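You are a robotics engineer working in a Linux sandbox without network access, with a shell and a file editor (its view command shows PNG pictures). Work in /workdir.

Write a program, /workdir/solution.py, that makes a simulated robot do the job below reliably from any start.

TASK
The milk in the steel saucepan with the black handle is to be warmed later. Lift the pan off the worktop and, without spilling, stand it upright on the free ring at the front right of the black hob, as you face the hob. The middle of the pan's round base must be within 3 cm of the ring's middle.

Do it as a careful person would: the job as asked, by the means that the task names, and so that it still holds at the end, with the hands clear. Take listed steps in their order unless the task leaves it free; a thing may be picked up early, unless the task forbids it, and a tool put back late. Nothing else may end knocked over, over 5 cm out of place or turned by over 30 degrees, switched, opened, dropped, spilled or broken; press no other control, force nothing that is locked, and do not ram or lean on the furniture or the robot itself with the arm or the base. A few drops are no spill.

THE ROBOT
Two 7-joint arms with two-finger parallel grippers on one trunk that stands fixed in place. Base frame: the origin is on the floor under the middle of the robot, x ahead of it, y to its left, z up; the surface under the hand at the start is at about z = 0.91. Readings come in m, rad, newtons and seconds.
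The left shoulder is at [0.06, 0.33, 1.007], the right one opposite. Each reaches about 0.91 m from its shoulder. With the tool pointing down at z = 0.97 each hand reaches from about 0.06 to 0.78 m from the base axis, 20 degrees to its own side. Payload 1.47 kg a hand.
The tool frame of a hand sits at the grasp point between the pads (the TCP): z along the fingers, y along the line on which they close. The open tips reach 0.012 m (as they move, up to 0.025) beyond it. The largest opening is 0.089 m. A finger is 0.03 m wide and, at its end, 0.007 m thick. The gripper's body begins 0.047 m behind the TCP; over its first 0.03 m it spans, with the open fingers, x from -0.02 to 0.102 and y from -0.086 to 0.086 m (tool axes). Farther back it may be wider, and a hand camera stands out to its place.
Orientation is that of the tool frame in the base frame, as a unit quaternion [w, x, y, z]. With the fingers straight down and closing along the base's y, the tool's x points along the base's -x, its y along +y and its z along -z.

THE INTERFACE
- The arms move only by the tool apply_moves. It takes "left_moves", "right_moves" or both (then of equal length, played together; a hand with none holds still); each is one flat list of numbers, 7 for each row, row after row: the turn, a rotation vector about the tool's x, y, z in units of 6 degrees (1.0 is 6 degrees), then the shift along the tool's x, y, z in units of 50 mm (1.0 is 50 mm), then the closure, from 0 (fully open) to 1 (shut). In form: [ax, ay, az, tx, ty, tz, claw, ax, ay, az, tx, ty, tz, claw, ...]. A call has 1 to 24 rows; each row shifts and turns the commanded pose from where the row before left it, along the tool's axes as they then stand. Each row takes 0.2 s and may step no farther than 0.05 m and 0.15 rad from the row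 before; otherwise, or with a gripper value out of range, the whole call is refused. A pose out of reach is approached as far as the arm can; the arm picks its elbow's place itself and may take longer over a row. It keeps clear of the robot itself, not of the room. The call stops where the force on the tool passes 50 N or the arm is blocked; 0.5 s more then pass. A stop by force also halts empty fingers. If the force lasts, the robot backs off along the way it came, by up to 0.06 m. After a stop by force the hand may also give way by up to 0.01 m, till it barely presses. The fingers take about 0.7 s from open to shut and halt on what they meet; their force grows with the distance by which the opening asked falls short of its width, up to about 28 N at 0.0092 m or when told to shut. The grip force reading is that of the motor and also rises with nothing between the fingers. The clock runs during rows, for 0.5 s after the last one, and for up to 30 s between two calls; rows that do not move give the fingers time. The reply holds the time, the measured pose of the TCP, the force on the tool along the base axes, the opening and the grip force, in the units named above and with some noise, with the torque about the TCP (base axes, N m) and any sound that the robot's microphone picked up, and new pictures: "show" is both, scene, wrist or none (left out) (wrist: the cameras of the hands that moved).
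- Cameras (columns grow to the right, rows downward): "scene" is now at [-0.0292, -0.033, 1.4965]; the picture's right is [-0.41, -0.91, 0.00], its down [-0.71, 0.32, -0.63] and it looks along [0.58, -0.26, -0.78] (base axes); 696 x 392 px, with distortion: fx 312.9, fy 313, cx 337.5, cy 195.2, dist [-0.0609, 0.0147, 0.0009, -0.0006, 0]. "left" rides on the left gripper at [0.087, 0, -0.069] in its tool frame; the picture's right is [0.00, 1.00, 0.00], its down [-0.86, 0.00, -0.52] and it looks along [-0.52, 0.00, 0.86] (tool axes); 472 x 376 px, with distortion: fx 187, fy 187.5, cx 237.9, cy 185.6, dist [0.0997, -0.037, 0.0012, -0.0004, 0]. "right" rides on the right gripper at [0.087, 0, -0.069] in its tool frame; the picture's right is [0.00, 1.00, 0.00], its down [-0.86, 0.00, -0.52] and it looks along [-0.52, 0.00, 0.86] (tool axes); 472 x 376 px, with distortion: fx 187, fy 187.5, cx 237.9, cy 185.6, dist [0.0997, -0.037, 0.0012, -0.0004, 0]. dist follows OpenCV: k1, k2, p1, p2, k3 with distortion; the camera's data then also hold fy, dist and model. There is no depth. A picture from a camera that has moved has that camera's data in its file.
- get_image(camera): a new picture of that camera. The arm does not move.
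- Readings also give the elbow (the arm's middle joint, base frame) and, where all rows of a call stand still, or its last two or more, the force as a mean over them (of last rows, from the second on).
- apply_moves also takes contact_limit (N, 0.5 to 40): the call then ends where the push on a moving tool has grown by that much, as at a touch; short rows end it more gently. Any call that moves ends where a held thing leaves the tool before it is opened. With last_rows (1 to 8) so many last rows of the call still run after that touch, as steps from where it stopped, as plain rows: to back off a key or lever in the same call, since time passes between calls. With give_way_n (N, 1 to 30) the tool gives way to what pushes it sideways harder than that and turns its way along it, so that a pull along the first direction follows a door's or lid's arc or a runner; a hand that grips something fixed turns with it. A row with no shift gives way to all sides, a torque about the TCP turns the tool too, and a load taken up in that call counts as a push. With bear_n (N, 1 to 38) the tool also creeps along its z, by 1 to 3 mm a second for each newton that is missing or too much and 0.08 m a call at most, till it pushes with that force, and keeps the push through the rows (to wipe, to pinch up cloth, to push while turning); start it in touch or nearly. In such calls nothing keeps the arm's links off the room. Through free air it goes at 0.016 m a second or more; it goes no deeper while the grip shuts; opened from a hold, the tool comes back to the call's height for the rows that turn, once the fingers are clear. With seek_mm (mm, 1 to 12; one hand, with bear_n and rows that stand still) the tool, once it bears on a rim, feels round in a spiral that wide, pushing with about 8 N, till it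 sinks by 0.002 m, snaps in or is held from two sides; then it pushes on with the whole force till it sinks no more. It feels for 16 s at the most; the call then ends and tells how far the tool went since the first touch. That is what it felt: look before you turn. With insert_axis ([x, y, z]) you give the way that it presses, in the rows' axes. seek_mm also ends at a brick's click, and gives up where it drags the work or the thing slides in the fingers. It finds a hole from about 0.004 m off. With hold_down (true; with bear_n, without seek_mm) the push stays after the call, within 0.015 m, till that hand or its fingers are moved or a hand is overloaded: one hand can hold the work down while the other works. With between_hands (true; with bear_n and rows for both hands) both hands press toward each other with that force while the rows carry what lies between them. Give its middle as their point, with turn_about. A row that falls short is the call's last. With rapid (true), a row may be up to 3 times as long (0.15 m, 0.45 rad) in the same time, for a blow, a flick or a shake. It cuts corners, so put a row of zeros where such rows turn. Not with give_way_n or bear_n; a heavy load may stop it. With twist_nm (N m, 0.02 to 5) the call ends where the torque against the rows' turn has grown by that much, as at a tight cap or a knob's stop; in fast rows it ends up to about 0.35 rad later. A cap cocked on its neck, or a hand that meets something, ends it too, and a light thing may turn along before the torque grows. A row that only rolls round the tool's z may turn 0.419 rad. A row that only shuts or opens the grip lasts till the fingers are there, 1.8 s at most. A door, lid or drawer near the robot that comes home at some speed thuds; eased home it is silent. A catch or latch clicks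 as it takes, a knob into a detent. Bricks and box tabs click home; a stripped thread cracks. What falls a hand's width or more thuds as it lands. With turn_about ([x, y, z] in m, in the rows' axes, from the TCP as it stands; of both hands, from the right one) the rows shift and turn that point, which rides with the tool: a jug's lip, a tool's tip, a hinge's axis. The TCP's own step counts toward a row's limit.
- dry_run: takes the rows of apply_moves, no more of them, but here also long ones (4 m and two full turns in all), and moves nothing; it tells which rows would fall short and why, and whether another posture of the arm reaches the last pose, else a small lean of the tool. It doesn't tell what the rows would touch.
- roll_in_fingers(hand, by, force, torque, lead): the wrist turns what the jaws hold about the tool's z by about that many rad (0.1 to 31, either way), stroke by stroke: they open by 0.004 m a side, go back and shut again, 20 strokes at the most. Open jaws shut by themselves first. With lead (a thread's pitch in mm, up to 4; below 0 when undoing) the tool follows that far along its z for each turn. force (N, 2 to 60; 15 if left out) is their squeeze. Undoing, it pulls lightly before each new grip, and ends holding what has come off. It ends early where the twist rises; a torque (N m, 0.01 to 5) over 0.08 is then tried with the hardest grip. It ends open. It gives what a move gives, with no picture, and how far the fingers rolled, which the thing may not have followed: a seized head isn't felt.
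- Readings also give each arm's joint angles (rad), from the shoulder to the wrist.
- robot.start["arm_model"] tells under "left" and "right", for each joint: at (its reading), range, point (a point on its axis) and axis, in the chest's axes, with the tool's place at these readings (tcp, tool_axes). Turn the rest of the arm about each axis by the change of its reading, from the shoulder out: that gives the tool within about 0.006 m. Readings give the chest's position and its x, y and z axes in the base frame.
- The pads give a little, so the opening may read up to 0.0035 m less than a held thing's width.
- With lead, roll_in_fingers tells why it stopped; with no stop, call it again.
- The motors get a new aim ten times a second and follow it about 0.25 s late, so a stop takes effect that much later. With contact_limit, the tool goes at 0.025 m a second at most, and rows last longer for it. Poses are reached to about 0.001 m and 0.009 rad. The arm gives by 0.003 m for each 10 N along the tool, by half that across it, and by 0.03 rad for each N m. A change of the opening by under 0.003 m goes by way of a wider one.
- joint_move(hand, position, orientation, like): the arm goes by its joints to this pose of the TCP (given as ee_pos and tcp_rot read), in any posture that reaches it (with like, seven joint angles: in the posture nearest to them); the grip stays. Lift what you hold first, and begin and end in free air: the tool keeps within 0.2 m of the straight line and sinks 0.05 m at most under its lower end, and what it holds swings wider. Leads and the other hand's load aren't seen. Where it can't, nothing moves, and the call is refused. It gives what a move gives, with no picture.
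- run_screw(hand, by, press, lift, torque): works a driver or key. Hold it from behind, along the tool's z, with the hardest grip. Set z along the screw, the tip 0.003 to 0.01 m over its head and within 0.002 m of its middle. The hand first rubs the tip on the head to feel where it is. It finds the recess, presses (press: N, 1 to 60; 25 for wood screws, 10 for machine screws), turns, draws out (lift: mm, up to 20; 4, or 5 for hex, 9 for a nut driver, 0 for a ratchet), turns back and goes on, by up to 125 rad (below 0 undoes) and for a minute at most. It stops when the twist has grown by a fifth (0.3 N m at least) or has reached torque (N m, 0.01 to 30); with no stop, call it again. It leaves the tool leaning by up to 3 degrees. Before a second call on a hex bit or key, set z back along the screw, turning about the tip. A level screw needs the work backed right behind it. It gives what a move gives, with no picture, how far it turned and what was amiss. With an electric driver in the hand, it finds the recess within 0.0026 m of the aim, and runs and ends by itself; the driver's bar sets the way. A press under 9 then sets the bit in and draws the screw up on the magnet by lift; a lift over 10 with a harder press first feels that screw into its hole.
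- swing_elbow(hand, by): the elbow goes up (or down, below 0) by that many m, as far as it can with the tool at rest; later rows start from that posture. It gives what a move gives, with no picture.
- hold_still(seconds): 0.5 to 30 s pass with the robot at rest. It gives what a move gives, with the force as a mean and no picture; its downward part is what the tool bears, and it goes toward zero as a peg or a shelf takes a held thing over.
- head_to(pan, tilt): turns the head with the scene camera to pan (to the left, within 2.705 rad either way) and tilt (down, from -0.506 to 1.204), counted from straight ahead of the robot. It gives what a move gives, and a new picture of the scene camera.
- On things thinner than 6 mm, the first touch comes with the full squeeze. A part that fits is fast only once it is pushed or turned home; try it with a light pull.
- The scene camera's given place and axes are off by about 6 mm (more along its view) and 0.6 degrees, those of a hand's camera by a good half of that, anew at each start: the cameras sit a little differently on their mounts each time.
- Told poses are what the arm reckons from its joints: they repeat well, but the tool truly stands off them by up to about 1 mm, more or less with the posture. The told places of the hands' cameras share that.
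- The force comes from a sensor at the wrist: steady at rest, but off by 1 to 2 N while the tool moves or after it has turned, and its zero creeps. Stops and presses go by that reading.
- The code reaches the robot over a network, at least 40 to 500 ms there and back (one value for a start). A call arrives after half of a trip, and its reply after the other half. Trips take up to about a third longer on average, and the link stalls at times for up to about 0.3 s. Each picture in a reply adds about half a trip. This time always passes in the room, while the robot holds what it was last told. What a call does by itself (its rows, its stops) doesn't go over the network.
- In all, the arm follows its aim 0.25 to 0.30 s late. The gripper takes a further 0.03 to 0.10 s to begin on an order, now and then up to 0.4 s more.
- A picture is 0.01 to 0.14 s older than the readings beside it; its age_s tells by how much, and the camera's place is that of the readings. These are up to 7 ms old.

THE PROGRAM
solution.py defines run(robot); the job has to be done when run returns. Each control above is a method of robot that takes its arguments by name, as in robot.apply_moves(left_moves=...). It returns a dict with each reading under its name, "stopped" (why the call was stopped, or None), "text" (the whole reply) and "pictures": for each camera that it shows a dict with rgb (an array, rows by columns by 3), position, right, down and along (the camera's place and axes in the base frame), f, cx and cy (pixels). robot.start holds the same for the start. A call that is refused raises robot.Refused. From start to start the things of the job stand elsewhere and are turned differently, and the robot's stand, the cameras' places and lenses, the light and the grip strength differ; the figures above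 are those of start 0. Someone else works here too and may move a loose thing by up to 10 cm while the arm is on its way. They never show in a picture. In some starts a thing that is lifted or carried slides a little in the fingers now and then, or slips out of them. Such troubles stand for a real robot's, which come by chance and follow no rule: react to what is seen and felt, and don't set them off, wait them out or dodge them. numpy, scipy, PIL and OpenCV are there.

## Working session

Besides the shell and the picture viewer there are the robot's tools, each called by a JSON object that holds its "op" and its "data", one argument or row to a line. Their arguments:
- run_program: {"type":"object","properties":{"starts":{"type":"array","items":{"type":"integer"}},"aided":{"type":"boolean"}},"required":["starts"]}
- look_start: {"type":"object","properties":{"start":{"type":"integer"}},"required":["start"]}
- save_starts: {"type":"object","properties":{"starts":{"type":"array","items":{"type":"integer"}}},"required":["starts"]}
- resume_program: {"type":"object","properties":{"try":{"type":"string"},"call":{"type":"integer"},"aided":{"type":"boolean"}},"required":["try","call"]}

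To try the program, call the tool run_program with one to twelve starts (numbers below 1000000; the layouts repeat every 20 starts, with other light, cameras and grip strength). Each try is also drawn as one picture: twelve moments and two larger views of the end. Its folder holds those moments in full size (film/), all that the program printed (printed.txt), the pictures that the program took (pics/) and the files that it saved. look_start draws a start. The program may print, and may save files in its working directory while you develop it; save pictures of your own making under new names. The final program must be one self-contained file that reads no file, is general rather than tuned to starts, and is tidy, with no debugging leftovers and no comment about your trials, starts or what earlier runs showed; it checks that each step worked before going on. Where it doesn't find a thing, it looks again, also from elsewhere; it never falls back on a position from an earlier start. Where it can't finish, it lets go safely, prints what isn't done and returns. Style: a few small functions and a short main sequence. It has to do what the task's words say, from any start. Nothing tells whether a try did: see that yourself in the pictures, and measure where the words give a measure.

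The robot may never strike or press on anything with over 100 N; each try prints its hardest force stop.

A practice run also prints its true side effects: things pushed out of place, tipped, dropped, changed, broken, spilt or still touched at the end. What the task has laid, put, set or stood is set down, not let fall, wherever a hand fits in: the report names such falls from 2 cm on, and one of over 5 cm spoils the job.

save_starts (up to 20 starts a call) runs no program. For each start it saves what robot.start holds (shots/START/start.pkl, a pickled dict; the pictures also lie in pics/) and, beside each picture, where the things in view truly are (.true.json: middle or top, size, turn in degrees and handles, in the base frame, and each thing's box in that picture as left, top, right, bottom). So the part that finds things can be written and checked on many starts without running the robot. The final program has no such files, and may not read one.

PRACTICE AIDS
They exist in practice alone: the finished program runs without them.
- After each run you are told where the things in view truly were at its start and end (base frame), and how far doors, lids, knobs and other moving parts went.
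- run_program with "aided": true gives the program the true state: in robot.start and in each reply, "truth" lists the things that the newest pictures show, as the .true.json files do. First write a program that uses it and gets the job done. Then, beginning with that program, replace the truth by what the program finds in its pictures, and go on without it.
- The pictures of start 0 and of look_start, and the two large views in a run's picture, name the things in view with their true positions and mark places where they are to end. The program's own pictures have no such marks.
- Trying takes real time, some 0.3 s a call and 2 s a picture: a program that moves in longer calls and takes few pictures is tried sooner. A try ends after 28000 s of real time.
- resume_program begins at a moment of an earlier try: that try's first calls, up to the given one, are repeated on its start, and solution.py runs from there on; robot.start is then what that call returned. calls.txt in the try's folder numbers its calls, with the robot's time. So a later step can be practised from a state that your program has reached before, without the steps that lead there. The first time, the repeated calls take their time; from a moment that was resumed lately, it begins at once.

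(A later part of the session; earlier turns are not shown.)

{"op": "run_program", "data": {
  "starts": [319,331,342,353,364,375,386,397,408,410]
}}

```text
start 319: the program ran to its end; ended at 87 s after 51 calls; force stops 0; side effects: none; picture: runs/017_start319/film.png
truly, at the start (base frame, m): milk pan middle [0.596, -0.196, 0.959], turned -90.0 degrees; hob front right ring top [0.627, 0.129, 0.916], turned -90.0 degrees; hob three zone key middle [0.472, 0.186, 0.916], slid to -0.0 (shut 0.0, open 0.002); hob four zone key middle [0.472, 0.146, 0.916], slid to -0.0 (shut 0.0, open 0.002); hob two zone key middle [0.472, 0.226, 0.916], slid to -0.0 (shut 0.0, open 0.002); hob one zone key middle [0.472, 0.266, 0.916], slid to -0.0 (shut 0.0, open 0.002); hob plus key middle [0.472, 0.326, 0.916], slid to -0.0 (shut 0.0, open 0.002); hob minus key middle [0.472, 0.366, 0.916], slid to -0.0 (shut 0.0, open 0.002); oven temperature dial middle [0.365, 0.107, 0.816], turned to 0.0 degrees (shut 0.0, open 260.0); hob power key middle [0.472, 0.406, 0.916], slid to -0.0 (shut 0.0, open 0.002); teaspoon middle [0.47, -0.35, 0.917], turned -80.0 degrees; mug middle [0.61, -0.418, 0.957], turned -90.0 degrees
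truly, at the end (base frame, m): milk pan middle [0.62, 0.053, 0.965], turned -91.0 degrees; hob front right ring top [0.627, 0.129, 0.916], turned -90.0 degrees; hob power key middle [0.472, 0.406, 0.916], slid to -0.0 (shut 0.0, open 0.002); hob minus key middle [0.472, 0.366, 0.916], slid to -0.0 (shut 0.0, open 0.002); teaspoon middle [0.47, -0.35, 0.917], turned -80.0 degrees; hob plus key middle [0.472, 0.326, 0.916], slid to -0.0 (shut 0.0, open 0.002); mug middle [0.61, -0.418, 0.957], turned -90.0 degrees; oven mode dial middle [0.365, 0.447, 0.816], turned to 0.0 degrees (shut 0.0, open 270.0); hob one zone key middle [0.472, 0.266, 0.916], slid to -0.0 (shut 0.0, open 0.002); kettle lid middle [0.81, -0.336, 1.125], turned to -0.0 degrees (shut 0.0, open 82.0); hob two zone key middle [0.472, 0.226, 0.916], slid to -0.0 (shut 0.0, open 0.002)
truly, parts that move: hob three zone key slides from 0 (shut) to 2 (open) mm: -0 at the start, -0 to -0 on the way, -0 at the end; hob four zone key slides from 0 (shut) to 2 (open) mm: -0 at the start, -0 to -0 on the way, -0 at the end; hob two zone key slides from 0 (shut) to 2 (open) mm: -0 at the start, -0 to -0 on the way, -0 at the end; hob one zone key slides from 0 (shut) to 2 (open) mm: -0 at the start, -0 to -0 on the way, -0 at the end; hob plus key slides from 0 (shut) to 2 (open) mm: -0 at the start, -0 to -0 on the way, -0 at the end; hob minus key slides from 0 (shut) to 2 (open) mm: -0 at the start, -0 to -0 on the way, -0 at the end; oven temperature dial turns from 0 (shut) to 260 (open) degrees: 0 at the start, 0 to 0 on the way, 0 at the end; hob power key slides from 0 (shut) to 2 (open) mm: -0 at the start, -0 to -0 on the way, -0 at the end
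Done: the pan stands 3 mm from the middle of the ring.

start 331: the program ran to its end; ended at 89 s after 49 calls; force stops 0; side effects: none; picture: runs/017_start331/film.png
truly, at the start (base frame, m): milk pan middle [0.536, -0.197, 0.959], turned -90.0 degrees; hob front right ring top [0.576, 0.129, 0.916], turned -90.0 degrees; microwave door middle [0.536, -0.744, 0.991], turned to 0.0 degrees (shut 0.0, open 100.0); hob four zone key middle [0.422, 0.147, 0.916], slid to -0.0 (shut 0.0, open 0.002); hob three zone key middle [0.422, 0.187, 0.916], slid to -0.0 (shut 0.0, open 0.002); hob two zone key middle [0.422, 0.227, 0.916], slid to -0.0 (shut 0.0, open 0.002); teaspoon middle [0.42, -0.35, 0.917], turned -80.0 degrees; hob one zone key middle [0.422, 0.267, 0.916], slid to -0.0 (shut 0.0, open 0.002); mug middle [0.56, -0.418, 0.957], turned -90.0 degrees; hob plus key middle [0.422, 0.327, 0.916], slid to -0.0 (shut 0.0, open 0.002); hob minus key middle [0.422, 0.367, 0.916], slid to -0.0 (shut 0.0, open 0.002); oven temperature dial middle [0.315, 0.107, 0.816], turned to 0.0 degrees (shut 0.0, open 260.0); hob power key middle [0.422, 0.407, 0.916], slid to -0.0 (shut 0.0, open 0.002); kettle switch middle [0.663, -0.387, 0.948], turned to 0.0 degrees (shut 0.0, open 14.0); microwave timer dial middle [0.508, -0.973, 0.947], turned to 0.0 degrees (shut 0.0, open 300.0); microwave turntable middle [0.701, -0.752, 0.898], turned to 0.0 degrees (shut 0.0, open 90.0)
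truly, at the end (base frame, m): milk pan middle [0.566, 0.054, 0.965], turned -92.0 degrees; hob front right ring top [0.576, 0.129, 0.916], turned -90.0 degrees; hob power key middle [0.422, 0.407, 0.916], slid to -0.0 (shut 0.0, open 0.002); hob minus key middle [0.422, 0.367, 0.916], slid to -0.0 (shut 0.0, open 0.002); hob plus key middle [0.422, 0.327, 0.916], slid to -0.0 (shut 0.0, open 0.002); teaspoon middle [0.42, -0.35, 0.917], turned -80.0 degrees; kettle lid middle [0.761, -0.335, 1.125], turned to -0.0 degrees (shut 0.0, open 82.0); mug middle [0.56, -0.418, 0.957], turned -90.0 degrees; hob one zone key middle [0.422, 0.267, 0.916], slid to -0.0 (shut 0.0, open 0.002); oven mode dial middle [0.315, 0.447, 0.816], turned to 0.0 degrees (shut 0.0, open 270.0); hob two zone key middle [0.422, 0.227, 0.916], slid to -0.0 (shut 0.0, open 0.002); kettle switch middle [0.663, -0.387, 0.948], turned to 0.0 degrees (shut 0.0, open 14.0); hob three zone key middle [0.422, 0.187, 0.916], slid to -0.0 (shut 0.0, open 0.002)
truly, parts that move: microwave door turns from 0 (shut) to 100 (open) degrees: 0 at the start, 0 to 0 on the way, 0 at the end; hob four zone key slides from 0 (shut) to 2 (open) mm: -0 at the start, -0 to -0 on the way, -0 at the end; hob three zone key slides from 0 (shut) to 2 (open) mm: -0 at the start, -0 to -0 on the way, -0 at the end; hob two zone key slides from 0 (shut) to 2 (open) mm: -0 at the start, -0 to -0 on the way, -0 at the end; hob one zone key slides from 0 (shut) to 2 (open) mm: -0 at the start, -0 to -0 on the way, -0 at the end; hob plus key slides from 0 (shut) to 2 (open) mm: -0 at the start, -0 to -0 on the way, -0 at the end; hob minus key slides from 0 (shut) to 2 (open) mm: -0 at the start, -0 to -0 on the way, -0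 at the end; oven temperature dial turns from 0 (shut) to 260 (open) degrees: 0 at the start, 0 to 0 on the way, 0 at the end
Done: the pan stands 5 mm from the middle of the ring.

start 342: the program ran to its end; ended at 94 s after 46 calls; force stops 0; side effects: none; picture: runs/017_start342/film.png
truly, at the start (base frame, m): milk pan middle [0.571, -0.112, 0.959], turned -90.0 degrees; hob front right ring top [0.577, 0.179, 0.916], turned -90.0 degrees; hob four zone key middle [0.422, 0.196, 0.916], slid to -0.0 (shut 0.0, open 0.002); hob three zone key middle [0.422, 0.236, 0.916], slid to -0.0 (shut 0.0, open 0.002); hob two zone key middle [0.422, 0.276, 0.916], slid to -0.0 (shut 0.0, open 0.002); hob one zone key middle [0.422, 0.316, 0.916], slid to -0.0 (shut 0.0, open 0.002); hob plus key middle [0.422, 0.376, 0.916], slid to -0.0 (shut 0.0, open 0.002); hob minus key middle [0.422, 0.416, 0.916], slid to -0.0 (shut 0.0, open 0.002); oven temperature dial middle [0.315, 0.157, 0.816], turned to 0.0 degrees (shut 0.0, open 260.0); hob power key middle [0.422, 0.456, 0.916], slid to -0.0 (shut 0.0, open 0.002); teaspoon middle [0.42, -0.3, 0.917], turned -80.0 degrees; mug middle [0.56, -0.368, 0.957], turned -90.0 degrees; oven mode dial middle [0.315, 0.497, 0.816], turned to 0.0 degrees (shut 0.0, open 270.0); kettle lid middle [0.76, -0.286, 1.125], turned to -0.0 degrees (shut 0.0, open 82.0)
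truly, at the end (base frame, m): milk pan middle [0.577, 0.106, 0.965], turned -91.0 degrees; hob front right ring top [0.577, 0.179, 0.916], turned -90.0 degrees; hob power key middle [0.422, 0.456, 0.916], slid to -0.0 (shut 0.0, open 0.002); hob minus key middle [0.422, 0.416, 0.916], slid to -0.0 (shut 0.0, open 0.002); hob plus key middle [0.422, 0.376, 0.916], slid to -0.0 (shut 0.0, open 0.002); mug middle [0.56, -0.368, 0.957], turned -90.0 degrees; teaspoon middle [0.42, -0.3, 0.917], turned -80.0 degrees; hob one zone key middle [0.422, 0.316, 0.916], slid to -0.0 (shut 0.0, open 0.002); kettle lid middle [0.76, -0.286, 1.125], turned to -0.0 degrees (shut 0.0, open 82.0); hob two zone key middle [0.422, 0.276, 0.916], slid to -0.0 (shut 0.0, open 0.002); oven mode dial middle [0.315, 0.497, 0.816], turned to 0.0 degrees (shut 0.0, open 270.0); hob three zone key middle [0.422, 0.236, 0.916], slid to -0.0 (shut 0.0, open 0.002); kettle switch middle [0.663, -0.338, 0.948], turned to 0.0 degrees (shut 0.0, open 14.0); hob four zone key middle [0.422, 0.196, 0.916], slid to -0.0 (shut 0.0, open 0.002); kettle middle [0.76, -0.314, 1.024], turned -90.0 degrees
truly, parts that move: hob four zone key slides from 0 (shut) to 2 (open) mm: -0 at the start, -0 to -0 on the way, -0 at the end; hob three zone key slides from 0 (shut) to 2 (open) mm: -0 at the start, -0 to -0 on the way, -0 at the end; hob two zone key slides from 0 (shut) to 2 (open) mm: -0 at the start, -0 to -0 on the way, -0 at the end; hob one zone key slides from 0 (shut) to 2 (open) mm: -0 at the start, -0 to -0 on the way, -0 at the end; hob plus key slides from 0 (shut) to 2 (open) mm: -0 at the start, -0 to -0 on the way, -0 at the end; hob minus key slides from 0 (shut) to 2 (open) mm: -0 at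 the start, -0 to -0 on the way, -0 at the end; oven temperature dial turns from 0 (shut) to 260 (open) degrees: 0 at the start, 0 to 0 on the way, 0 at the end; hob power key slides from 0 (shut) to 2 (open) mm: -0 at the start, -0 to -0 on the way, -0 at the end
Done: the pan stands 5 mm from the middle of the ring.

start 353: the program ran to its end; ended at 86 s after 48 calls; force stops 0; side effects: none; picture: runs/017_start353/film.png
truly, at the start (base frame, m): milk pan middle [0.625, -0.177, 0.959], turned -90.0 degrees; hob front right ring top [0.627, 0.129, 0.916], turned -90.0 degrees; hob three zone key middle [0.472, 0.186, 0.916], slid to -0.0 (shut 0.0, open 0.002); hob four zone key middle [0.472, 0.146, 0.916], slid to -0.0 (shut 0.0, open 0.002); hob two zone key middle [0.472, 0.226, 0.916], slid to -0.0 (shut 0.0, open 0.002); hob one zone key middle [0.472, 0.266, 0.916], slid to -0.0 (shut 0.0, open 0.002); hob plus key middle [0.472, 0.326, 0.916], slid to -0.0 (shut 0.0, open 0.002); hob minus key middle [0.472, 0.366, 0.916], slid to -0.0 (shut 0.0, open 0.002); teaspoon middle [0.47, -0.35, 0.917], turned -80.0 degrees; hob power key middle [0.472, 0.406, 0.916], slid to -0.0 (shut 0.0, open 0.002); oven temperature dial middle [0.365, 0.107, 0.816], turned to 0.0 degrees (shut 0.0, open 260.0); mug middle [0.61, -0.418, 0.957], turned -90.0 degrees
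truly, at the end (base frame, m): milk pan middle [0.623, 0.054, 0.965], turned -91.0 degrees; hob front right ring top [0.627, 0.129, 0.916], turned -90.0 degrees; hob power key middle [0.472, 0.406, 0.916], slid to -0.0 (shut 0.0, open 0.002); hob minus key middle [0.472, 0.366, 0.916], slid to -0.0 (shut 0.0, open 0.002); teaspoon middle [0.47, -0.35, 0.917], turned -80.0 degrees; hob plus key middle [0.472, 0.326, 0.916], slid to -0.0 (shut 0.0, open 0.002); mug middle [0.61, -0.418, 0.957], turned -90.0 degrees; oven mode dial middle [0.365, 0.447, 0.816], turned to 0.0 degrees (shut 0.0, open 270.0); hob one zone key middle [0.472, 0.266, 0.916], slid to -0.0 (shut 0.0, open 0.002); kettle lid middle [0.81, -0.336, 1.125], turned to -0.0 degrees (shut 0.0, open 82.0); hob two zone key middle [0.472, 0.226, 0.916], slid to -0.0 (shut 0.0, open 0.002)
truly, parts that move: hob three zone key slides from 0 (shut) to 2 (open) mm: -0 at the start, -0 to -0 on the way, -0 at the end; hob four zone key slides from 0 (shut) to 2 (open) mm: -0 at the start, -0 to -0 on the way, -0 at the end; hob two zone key slides from 0 (shut) to 2 (open) mm: -0 at the start, -0 to -0 on the way, -0 at the end; hob one zone key slides from 0 (shut) to 2 (open) mm: -0 at the start, -0 to -0 on the way, -0 at the end; hob plus key slides from 0 (shut) to 2 (open) mm: -0 at the start, -0 to -0 on the way, -0 at the end; hob minus key slides from 0 (shut) to 2 (open) mm: -0 at the start, -0 to -0 on the way, -0 at the end; hob power key slides from 0 (shut) to 2 (open) mm: -0 at the start, -0 to -0 on the way, -0 at the end; oven temperature dial turns from 0 (shut) to 260 (open) degrees: 0 at the start, 0 to 0 on the way, 0 at the end
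Done: the pan stands 3 mm from the middle of the ring.

start 364: the program ran to its end; ended at 87 s after 47 calls; force stops 0; side effects: none; picture: runs/017_start364/film.png
truly, at the start (base frame, m): milk pan middle [0.615, -0.165, 0.959], turned -90.0 degrees; hob front right ring top [0.627, 0.129, 0.916], turned -90.0 degrees; hob three zone key middle [0.472, 0.186, 0.916], slid to -0.0 (shut 0.0, open 0.002); hob four zone key middle [0.472, 0.146, 0.916], slid to -0.0 (shut 0.0, open 0.002); hob two zone key middle [0.472, 0.226, 0.916], slid to -0.0 (shut 0.0, open 0.002); hob one zone key middle [0.472, 0.266, 0.916], slid to -0.0 (shut 0.0, open 0.002); hob plus key middle [0.472, 0.326, 0.916], slid to -0.0 (shut 0.0, open 0.002); hob minus key middle [0.472, 0.366, 0.916], slid to -0.0 (shut 0.0, open 0.002); oven temperature dial middle [0.365, 0.107, 0.816], turned to 0.0 degrees (shut 0.0, open 260.0); hob power key middle [0.472, 0.406, 0.916], slid to -0.0 (shut 0.0, open 0.002); teaspoon middle [0.47, -0.35, 0.917], turned -80.0 degrees; mug middle [0.61, -0.418, 0.957], turned -90.0 degrees
truly, at the end (base frame, m): milk pan middle [0.625, 0.056, 0.965], turned -96.0 degrees; hob front right ring top [0.627, 0.129, 0.916], turned -90.0 degrees; hob power key middle [0.472, 0.406, 0.916], slid to -0.0 (shut 0.0, open 0.002); hob minus key middle [0.472, 0.366, 0.916], slid to -0.0 (shut 0.0, open 0.002); teaspoon middle [0.47, -0.35, 0.917], turned -80.0 degrees; hob plus key middle [0.472, 0.326, 0.916], slid to -0.0 (shut 0.0, open 0.002); mug middle [0.61, -0.418, 0.957], turned -90.0 degrees; oven mode dial middle [0.365, 0.447, 0.816], turned to 0.0 degrees (shut 0.0, open 270.0); hob one zone key middle [0.472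, 0.266, 0.916], slid to -0.0 (shut 0.0, open 0.002); kettle lid middle [0.81, -0.336, 1.125], turned to -0.0 degrees (shut 0.0, open 82.0); hob two zone key middle [0.472, 0.226, 0.916], slid to -0.0 (shut 0.0, open 0.002)
truly, parts that move: hob three zone key slides from 0 (shut) to 2 (open) mm: -0 at the start, -0 to -0 on the way, -0 at the end; hob four zone key slides from 0 (shut) to 2 (open) mm: -0 at the start, -0 to -0 on the way, -0 at the end; hob two zone key slides from 0 (shut) to 2 (open) mm: -0 at the start, -0 to -0 on the way, -0 at the end; hob one zone key slides from 0 (shut) to 2 (open) mm: -0 at the start, -0 to -0 on the way, -0 at the end; hob plus key slides from 0 (shut) to 2 (open) mm: -0 at the start, -0 to -0 on the way, -0 at the end; hob minus key slides from 0 (shut) to 2 (open) mm: -0 at the start, -0 to -0 on the way, -0 at the end; oven temperature dial turns from 0 (shut) to 260 (open) degrees: 0 at the start, 0 to 0 on the way, 0 at the end; hob power key slides from 0 (shut) to 2 (open) mm: -0 at the start, -0 to -0 on the way, -0 at the end
Done: the pan stands 12 mm from the middle of the ring.

start 375: the program ran to its end; ended at 102 s after 48 calls; force stops 0; side effects: none; picture: runs/017_start375/film.png
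truly, at the start (base frame, m): milk pan middle [0.523, -0.188, 0.959], turned -90.0 degrees; hob front right ring top [0.527, 0.129, 0.916], turned -90.0 degrees; hob four zone key middle [0.372, 0.147, 0.916], slid to -0.0 (shut 0.0, open 0.002); hob three zone key middle [0.372, 0.187, 0.916], slid to -0.0 (shut 0.0, open 0.002); hob two zone key middle [0.372, 0.227, 0.916], slid to -0.0 (shut 0.0, open 0.002); hob one zone key middle [0.372, 0.267, 0.916], slid to -0.0 (shut 0.0, open 0.002); teaspoon middle [0.37, -0.35, 0.917], turned -80.0 degrees; hob plus key middle [0.372, 0.327, 0.916], slid to -0.0 (shut 0.0, open 0.002); hob minus key middle [0.372, 0.367, 0.916], slid to -0.0 (shut 0.0, open 0.002); oven temperature dial middle [0.265, 0.107, 0.816], turned to 0.0 degrees (shut 0.0, open 260.0); mug middle [0.51, -0.418, 0.957], turned -90.0 degrees; hob power key middle [0.372, 0.407, 0.916], slid to -0.0 (shut 0.0, open 0.002); kettle switch middle [0.613, -0.388, 0.948], turned to 0.0 degrees (shut 0.0, open 14.0); kettle middle [0.71, -0.364, 1.024], turned -90.0 degrees; lid middle [0.77, -0.14, 1.063], turned -90.0 degrees
truly, at the end (base frame, m): milk pan middle [0.518, 0.053, 0.965], turned -91.0 degrees; hob front right ring top [0.527, 0.129, 0.916], turned -90.0 degrees; hob power key middle [0.372, 0.407, 0.916], slid to -0.0 (shut 0.0, open 0.002); kettle lid middle [0.71, -0.336, 1.125], turned to -0.0 degrees (shut 0.0, open 82.0); hob minus key middle [0.372, 0.367, 0.916], slid to -0.0 (shut 0.0, open 0.002); hob plus key middle [0.372, 0.327, 0.916], slid to -0.0 (shut 0.0, open 0.002); mug middle [0.51, -0.418, 0.957], turned -90.0 degrees; teaspoon middle [0.37, -0.35, 0.917], turned -80.0 degrees; hob one zone key middle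 [0.372, 0.267, 0.916], slid to -0.0 (shut 0.0, open 0.002); kettle switch middle [0.613, -0.388, 0.948], turned to 0.0 degrees (shut 0.0, open 14.0); oven mode dial middle [0.265, 0.447, 0.816], turned to 0.0 degrees (shut 0.0, open 270.0); hob two zone key middle [0.372, 0.227, 0.916], slid to -0.0 (shut 0.0, open 0.002); kettle middle [0.71, -0.364, 1.024], turned -90.0 degrees; lid middle [0.77, -0.14, 1.063], turned -90.0 degrees; hob three zone key middle [0.372, 0.187, 0.916], slid to -0.0 (shut 0.0, open 0.002)
truly, parts that move: hob four zone key slides from 0 (shut) to 2 (open) mm: -0 at the start, -0 to -0 on the way, -0 at the end; hob three zone key slides from 0 (shut) to 2 (open) mm: -0 at the start, -0 to -0 on the way, -0 at the end; hob two zone key slides from 0 (shut) to 2 (open) mm: -0 at the start, -0 to -0 on the way, -0 at the end; hob one zone key slides from 0 (shut) to 2 (open) mm: -0 at the start, -0 to -0 on the way, -0 at the end; hob plus key slides from 0 (shut) to 2 (open) mm: -0 at the start, -0 to -0 on the way, -0 at the end; hob minus key slides from 0 (shut) to 2 (open) mm: -0 at the start, -0 to -0 on the way, -0 at the end; oven temperature dial turns from 0 (shut) to 260 (open) degrees: 0 at the start, 0 to 0 on the way, 0 at the end; hob power key slides from 0 (shut) to 2 (open) mm: -0 at the start, -0 to -0 on the way, -0 at the end
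Done: the pan stands 5 mm from the middle of the ring.

start 386: the program ran to its end; ended at 79 s after 48 calls; force stops 0; side effects: none; picture: runs/017_start386/film.png
truly, at the start (base frame, m): milk pan middle [0.493, -0.234, 0.959], turned -90.0 degrees; hob front right ring top [0.527, 0.079, 0.916], turned -90.0 degrees; hob three zone key middle [0.372, 0.137, 0.916], slid to -0.0 (shut 0.0, open 0.002); hob four zone key middle [0.372, 0.097, 0.916], slid to -0.0 (shut 0.0, open 0.002); hob two zone key middle [0.372, 0.177, 0.916], slid to -0.0 (shut 0.0, open 0.002); hob one zone key middle [0.372, 0.217, 0.916], slid to -0.0 (shut 0.0, open 0.002); hob plus key middle [0.372, 0.277, 0.916], slid to -0.0 (shut 0.0, open 0.002); hob minus key middle [0.372, 0.317, 0.916], slid to -0.0 (shut 0.0, open 0.002); hob power key middle [0.372, 0.357, 0.916], slid to -0.0 (shut 0.0, open 0.002); teaspoon middle [0.37, -0.4, 0.917], turned -80.0 degrees; oven temperature dial middle [0.265, 0.057, 0.816], turned to 0.0 degrees (shut 0.0, open 260.0); mug middle [0.51, -0.468, 0.957], turned -90.0 degrees; kettle lid middle [0.71, -0.386, 1.125], turned to -0.0 degrees (shut 0.0, open 82.0)
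truly, at the end (base frame, m): milk pan middle [0.519, 0.0, 0.965], turned -91.0 degrees; hob front right ring top [0.527, 0.079, 0.916], turned -90.0 degrees; hob power key middle [0.372, 0.357, 0.916], slid to -0.0 (shut 0.0, open 0.002); kettle lid middle [0.71, -0.386, 1.125], turned to -0.0 degrees (shut 0.0, open 82.0); hob minus key middle [0.372, 0.317, 0.916], slid to -0.0 (shut 0.0, open 0.002); hob plus key middle [0.372, 0.277, 0.916], slid to -0.0 (shut 0.0, open 0.002); mug middle [0.51, -0.468, 0.957], turned -90.0 degrees; teaspoon middle [0.37, -0.4, 0.917], turned -80.0 degrees; oven mode dial middle [0.265, 0.397, 0.816], turned to 0.0 degrees (shut 0.0, open 270.0); hob one zone key middle [0.372, 0.217, 0.916], slid to -0.0 (shut 0.0, open 0.002); lid middle [0.77, -0.19, 1.063], turned -90.0 degrees; kettle switch middle [0.613, -0.438, 0.948], turned to 0.0 degrees (shut 0.0, open 14.0); kettle middle [0.71, -0.414, 1.024], turned -90.0 degrees; hob two zone key middle [0.372, 0.177, 0.916], slid to -0.0 (shut 0.0, open 0.002)
truly, parts that move: hob three zone key slides from 0 (shut) to 2 (open) mm: -0 at the start, -0 to -0 on the way, -0 at the end; hob four zone key slides from 0 (shut) to 2 (open) mm: -0 at the start, -0 to -0 on the way, -0 at the end; hob two zone key slides from 0 (shut) to 2 (open) mm: -0 at the start, -0 to -0 on the way, -0 at the end; hob one zone key slides from 0 (shut) to 2 (open) mm: -0 at the start, -0 to -0 on the way, -0 at the end; hob plus key slides from 0 (shut) to 2 (open) mm: -0 at the start, -0 to -0 on the way, -0 at the end; hob minus key slides from 0 (shut) to 2 (open) mm: -0 at the start, -0 to -0 on the way, -0 at the end; hob power key slides from 0 (shut) to 2 (open) mm: -0 at the start, -0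 to -0 on the way, -0 at the end; oven temperature dial turns from 0 (shut) to 260 (open) degrees: 0 at the start, 0 to 0 on the way, 0 at the end
Done: the pan stands 5 mm from the middle of the ring.

start 397: the program ran to its end; ended at 85 s after 49 calls; force stops 0; side effects: none; picture: runs/017_start397/film.png
truly, at the start (base frame, m): milk pan middle [0.591, -0.165, 0.959], turned -90.0 degrees; hob front right ring top [0.627, 0.129, 0.916], turned -90.0 degrees; hob four zone key middle [0.472, 0.146, 0.916], slid to -0.0 (shut 0.0, open 0.002); hob three zone key middle [0.472, 0.186, 0.916], slid to -0.0 (shut 0.0, open 0.002); hob two zone key middle [0.472, 0.226, 0.916], slid to -0.0 (shut 0.0, open 0.002); hob one zone key middle [0.472, 0.266, 0.916], slid to -0.0 (shut 0.0, open 0.002); hob plus key middle [0.472, 0.326, 0.916], slid to -0.0 (shut 0.0, open 0.002); microwave door middle [0.586, -0.744, 0.991], turned to 0.0 degrees (shut 0.0, open 100.0); hob minus key middle [0.472, 0.366, 0.916], slid to -0.0 (shut 0.0, open 0.002); oven temperature dial middle [0.365, 0.107, 0.816], turned to 0.0 degrees (shut 0.0, open 260.0); teaspoon middle [0.47, -0.35, 0.917], turned -80.0 degrees; hob power key middle [0.472, 0.406, 0.916], slid to -0.0 (shut 0.0, open 0.002); mug middle [0.61, -0.418, 0.957], turned -90.0 degrees; microwave power dial middle [0.558, -0.974, 1.044], turned to 180.0 degrees (shut 0.0, open 180.0)
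truly, at the end (base frame, m): milk pan middle [0.622, 0.052, 0.965], turned -91.0 degrees; hob front right ring top [0.627, 0.129, 0.916], turned -90.0 degrees; hob power key middle [0.472, 0.406, 0.916], slid to -0.0 (shut 0.0, open 0.002); hob minus key middle [0.472, 0.366, 0.916], slid to -0.0 (shut 0.0, open 0.002); teaspoon middle [0.47, -0.35, 0.917], turned -80.0 degrees; hob plus key middle [0.472, 0.326, 0.916], slid to -0.0 (shut 0.0, open 0.002); mug middle [0.61, -0.418, 0.957], turned -90.0 degrees; oven mode dial middle [0.365, 0.447, 0.816], turned to 0.0 degrees (shut 0.0, open 270.0); hob one zone key middle [0.472, 0.266, 0.916], slid to -0.0 (shut 0.0, open 0.002); kettle lid middle [0.81, -0.336, 1.125], turned to -0.0 degrees (shut 0.0, open 82.0); hob two zone key middle [0.472, 0.226, 0.916], slid to -0.0 (shut 0.0, open 0.002)
truly, parts that move: hob four zone key slides from 0 (shut) to 2 (open) mm: -0 at the start, -0 to -0 on the way, -0 at the end; hob three zone key slides from 0 (shut) to 2 (open) mm: -0 at the start, -0 to -0 on the way, -0 at the end; hob two zone key slides from 0 (shut) to 2 (open) mm: -0 at the start, -0 to -0 on the way, -0 at the end; hob one zone key slides from 0 (shut) to 2 (open) mm: -0 at the start, -0 to -0 on the way, -0 at the end; hob plus key slides from 0 (shut) to 2 (open) mm: -0 at the start, -0 to -0 on the way, -0 at the end; microwave door turns from 0 (shut) to 100 (open) degrees: 0 at the start, 0 to 0 on the way, 0 at the end; hob minus key slides from 0 (shut) to 2 (open) mm: -0 at the start, -0 to -0 on the way, -0 at the end; oven temperature dial turns from 0 (shut) to 260 (open) degrees: 0 at the start, 0 to 0 on the way, 0 at the end
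Done: the pan stands 3 mm from the middle of the ring.

start 408: the program ran to its end; ended at 87 s after 47 calls; force stops 0; side effects: none; picture: runs/017_start408/film.png
truly, at the start (base frame, m): milk pan middle [0.492, -0.203, 0.959], turned -90.0 degrees; hob front right ring top [0.527, 0.129, 0.916], turned -90.0 degrees; hob four zone key middle [0.372, 0.147, 0.916], slid to -0.0 (shut 0.0, open 0.002); hob three zone key middle [0.372, 0.187, 0.916], slid to -0.0 (shut 0.0, open 0.002); hob two zone key middle [0.372, 0.227, 0.916], slid to -0.0 (shut 0.0, open 0.002); hob one zone key middle [0.372, 0.267, 0.916], slid to -0.0 (shut 0.0, open 0.002); teaspoon middle [0.37, -0.35, 0.917], turned -80.0 degrees; hob plus key middle [0.372, 0.327, 0.916], slid to -0.0 (shut 0.0, open 0.002); mug middle [0.51, -0.418, 0.957], turned -90.0 degrees; hob minus key middle [0.372, 0.367, 0.916], slid to -0.0 (shut 0.0, open 0.002); oven temperature dial middle [0.265, 0.107, 0.816], turned to 0.0 degrees (shut 0.0, open 260.0); kettle lid middle [0.71, -0.336, 1.125], turned to -0.0 degrees (shut 0.0, open 82.0); hob power key middle [0.372, 0.407, 0.916], slid to -0.0 (shut 0.0, open 0.002); kettle switch middle [0.613, -0.388, 0.948], turned to 0.0 degrees (shut 0.0, open 14.0); lid middle [0.77, -0.14, 1.063], turned -90.0 degrees; kettle middle [0.71, -0.364, 1.024], turned -90.0 degrees
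truly, at the end (base frame, m): milk pan middle [0.52, 0.054, 0.965], turned -95.0 degrees; hob front right ring top [0.527, 0.129, 0.916], turned -90.0 degrees; hob power key middle [0.372, 0.407, 0.916], slid to -0.0 (shut 0.0, open 0.002); kettle lid middle [0.71, -0.336, 1.125], turned to -0.0 degrees (shut 0.0, open 82.0); hob minus key middle [0.372, 0.367, 0.916], slid to -0.0 (shut 0.0, open 0.002); hob plus key middle [0.372, 0.327, 0.916], slid to -0.0 (shut 0.0, open 0.002); mug middle [0.51, -0.418, 0.957], turned -90.0 degrees; teaspoon middle [0.37, -0.35, 0.917], turned -80.0 degrees; hob one zone key middle [0.372, 0.267, 0.916], slid to -0.0 (shut 0.0, open 0.002); kettle switch middle [0.613, -0.388, 0.948], turned to 0.0 degrees (shut 0.0, open 14.0); oven mode dial middle [0.265, 0.447, 0.816], turned to 0.0 degrees (shut 0.0, open 270.0); hob two zone key middle [0.372, 0.227, 0.916], slid to -0.0 (shut 0.0, open 0.002); kettle middle [0.71, -0.364, 1.024], turned -90.0 degrees; lid middle [0.77, -0.14, 1.063], turned -90.0 degrees; hob three zone key middle [0.372, 0.187, 0.916], slid to -0.0 (shut 0.0, open 0.002)
truly, parts that move: hob four zone key slides from 0 (shut) to 2 (open) mm: -0 at the start, -0 to -0 on the way, -0 at the end; hob three zone key slides from 0 (shut) to 2 (open) mm: -0 at the start, -0 to -0 on the way, -0 at the end; hob two zone key slides from 0 (shut) to 2 (open) mm: -0 at the start, -0 to -0 on the way, -0 at the end; hob one zone key slides from 0 (shut) to 2 (open) mm: -0 at the start, -0 to -0 on the way, -0 at the end; hob plus key slides from 0 (shut) to 2 (open) mm: -0 at the start, -0 to -0 on the way, -0 at the end; hob minus key slides from 0 (shut) to 2 (open) mm: -0 at the start, -0 to -0 on the way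, -0 at the end; oven temperature dial turns from 0 (shut) to 260 (open) degrees: 0 at the start, 0 to 0 on the way, 0 at the end; kettle lid turns from 0 (shut) to 82 (open) degrees: -0 at the start, -0 to -0 on the way, -0 at the end
Done: the pan stands 1 mm from the middle of the ring.

start 410: the program ran to its end; ended at 80 s after 46 calls; force stops 0; side effects: none; picture: runs/017_start410/film.png
truly, at the start (base frame, m): milk pan middle [0.548, -0.165, 0.959], turned -90.0 degrees; hob front right ring top [0.577, 0.129, 0.916], turned -90.0 degrees; hob four zone key middle [0.422, 0.146, 0.916], slid to -0.0 (shut 0.0, open 0.002); hob three zone key middle [0.422, 0.186, 0.916], slid to -0.0 (shut 0.0, open 0.002); hob two zone key middle [0.422, 0.226, 0.916], slid to -0.0 (shut 0.0, open 0.002); hob one zone key middle [0.422, 0.266, 0.916], slid to -0.0 (shut 0.0, open 0.002); hob plus key middle [0.422, 0.326, 0.916], slid to -0.0 (shut 0.0, open 0.002); oven temperature dial middle [0.315, 0.107, 0.816], turned to 0.0 degrees (shut 0.0, open 260.0); hob minus key middle [0.422, 0.366, 0.916], slid to -0.0 (shut 0.0, open 0.002); teaspoon middle [0.42, -0.35, 0.917], turned -80.0 degrees; hob power key middle [0.422, 0.406, 0.916], slid to -0.0 (shut 0.0, open 0.002); mug middle [0.56, -0.418, 0.957], turned -90.0 degrees
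truly, at the end (base frame, m): milk pan middle [0.573, 0.052, 0.965], turned -91.0 degrees; hob front right ring top [0.577, 0.129, 0.916], turned -90.0 degrees; hob power key middle [0.422, 0.406, 0.916], slid to -0.0 (shut 0.0, open 0.002); hob minus key middle [0.422, 0.366, 0.916], slid to -0.0 (shut 0.0, open 0.002); hob plus key middle [0.422, 0.326, 0.916], slid to -0.0 (shut 0.0, open 0.002); teaspoon middle [0.42, -0.35, 0.917], turned -80.0 degrees; kettle lid middle [0.76, -0.336, 1.125], turned to -0.0 degrees (shut 0.0, open 82.0); mug middle [0.56, -0.418, 0.957], turned -90.0 degrees; hob one zone key middle [0.422, 0.266, 0.916], slid to -0.0 (shut 0.0, open 0.002); oven mode dial middle [0.315, 0.447, 0.816], turned to 0.0 degrees (shut 0.0, open 270.0); hob two zone key middle [0.422, 0.226, 0.916], slid to -0.0 (shut 0.0, open 0.002); kettle switch middle [0.663, -0.388, 0.948], turned to 0.0 degrees (shut 0.0, open 14.0); hob three zone key middle [0.422, 0.186, 0.916], slid to -0.0 (shut 0.0, open 0.002)
truly, parts that move: hob four zone key slides from 0 (shut) to 2 (open) mm: -0 at the start, -0 to -0 on the way, -0 at the end; hob three zone key slides from 0 (shut) to 2 (open) mm: -0 at the start, -0 to -0 on the way, -0 at the end; hob two zone key slides from 0 (shut) to 2 (open) mm: -0 at the start, -0 to -0 on the way, -0 at the end; hob one zone key slides from 0 (shut) to 2 (open) mm: -0 at the start, -0 to -0 on the way, -0 at the end; hob plus key slides from 0 (shut) to 2 (open) mm: -0 at the start, -0 to -0 on the way, -0 at the end; oven temperature dial turns from 0 (shut) to 260 (open) degrees: 0 at the start, 0 to 0 on the way, 0 at the end; hob minus key slides from 0 (shut) to 2 (open) mm: -0 at the start, -0 to -0 on the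 way, -0 at the end; hob power key slides from 0 (shut) to 2 (open) mm: -0 at the start, -0 to -0 on the way, -0 at the end
Done: the pan stands 3 mm from the middle of the ring.
```

```bash
cd /workdir; python3 dev/summ.py 'runs/017_*' | sed 's/err None yaw False tilt 0 wrist \[\] //'
```

```text
017_start319 gap (0.0191, 0.0191, '28.3') Fz -6.1 Tx (-0.65, -0.62) sd (-0.3, 0.02) q1 [0.1] sc 0.432 | Done: 3 mm. 
017_start331 gap (0.0193, 0.0193, '25.8') Fz -6.0 Tx (-0.66, -0.62) sd (-0.2, -0.01) q1 [0.0] sc 0.444 | Done: 5 mm. 
017_start342 gap (0.0191, 0.0191, '27.1') Fz -5.8 Tx (-0.69, -0.65) sd (-0.1, 0.01) q1 [0.0] sc 0.454 | Done: 5 mm. 
017_start353 gap (0.0191, 0.0191, '24.9') Fz -6.7 Tx (-0.61, -0.59) sd (0.5, -0.03) q1 [0.1] sc 0.407 | Done: 3 mm. 
017_start364 gap (0.0196, 0.0196, '27.7') Fz -6.5 Tx (-0.64, -0.62) sd (0.0, -0.01) q1 [0.1] sc 0.43 | Done: 12 mm. 
017_start375 gap (0.0192, 0.0192, '27.6') Fz -5.9 Tx (-0.66, -0.63) sd (0.4, -0.01) q1 [0.0] sc 0.432 | Done: 5 mm. 
017_start386 gap (0.0192, 0.0192, '24.1') Fz -6.0 Tx (-0.68, -0.65) sd (0.1, 0.0) q1 [0.0] sc 0.443 | Done: 5 mm. 
017_start397 gap (0.0192, 0.0192, '28.1') Fz -6.1 Tx (-0.64, -0.62) sd (0.0, -0.01) q1 [0.1] sc 0.491 | Done: 3 mm. 
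017_start408 gap (0.0192, 0.0192, '28.2') Fz -6.1 Tx (-0.65, -0.63) sd (-0.1, -0.01) q1 [0.0] sc 0.435 | Done: 1 mm. 
017_start410 gap (0.0192, 0.0192, '27.5') Fz -6.3 Tx (-0.67, -0.63) sd (-0.5, 0.02) q1 [0.0] sc 0.444 | Done: 3 mm. 
```

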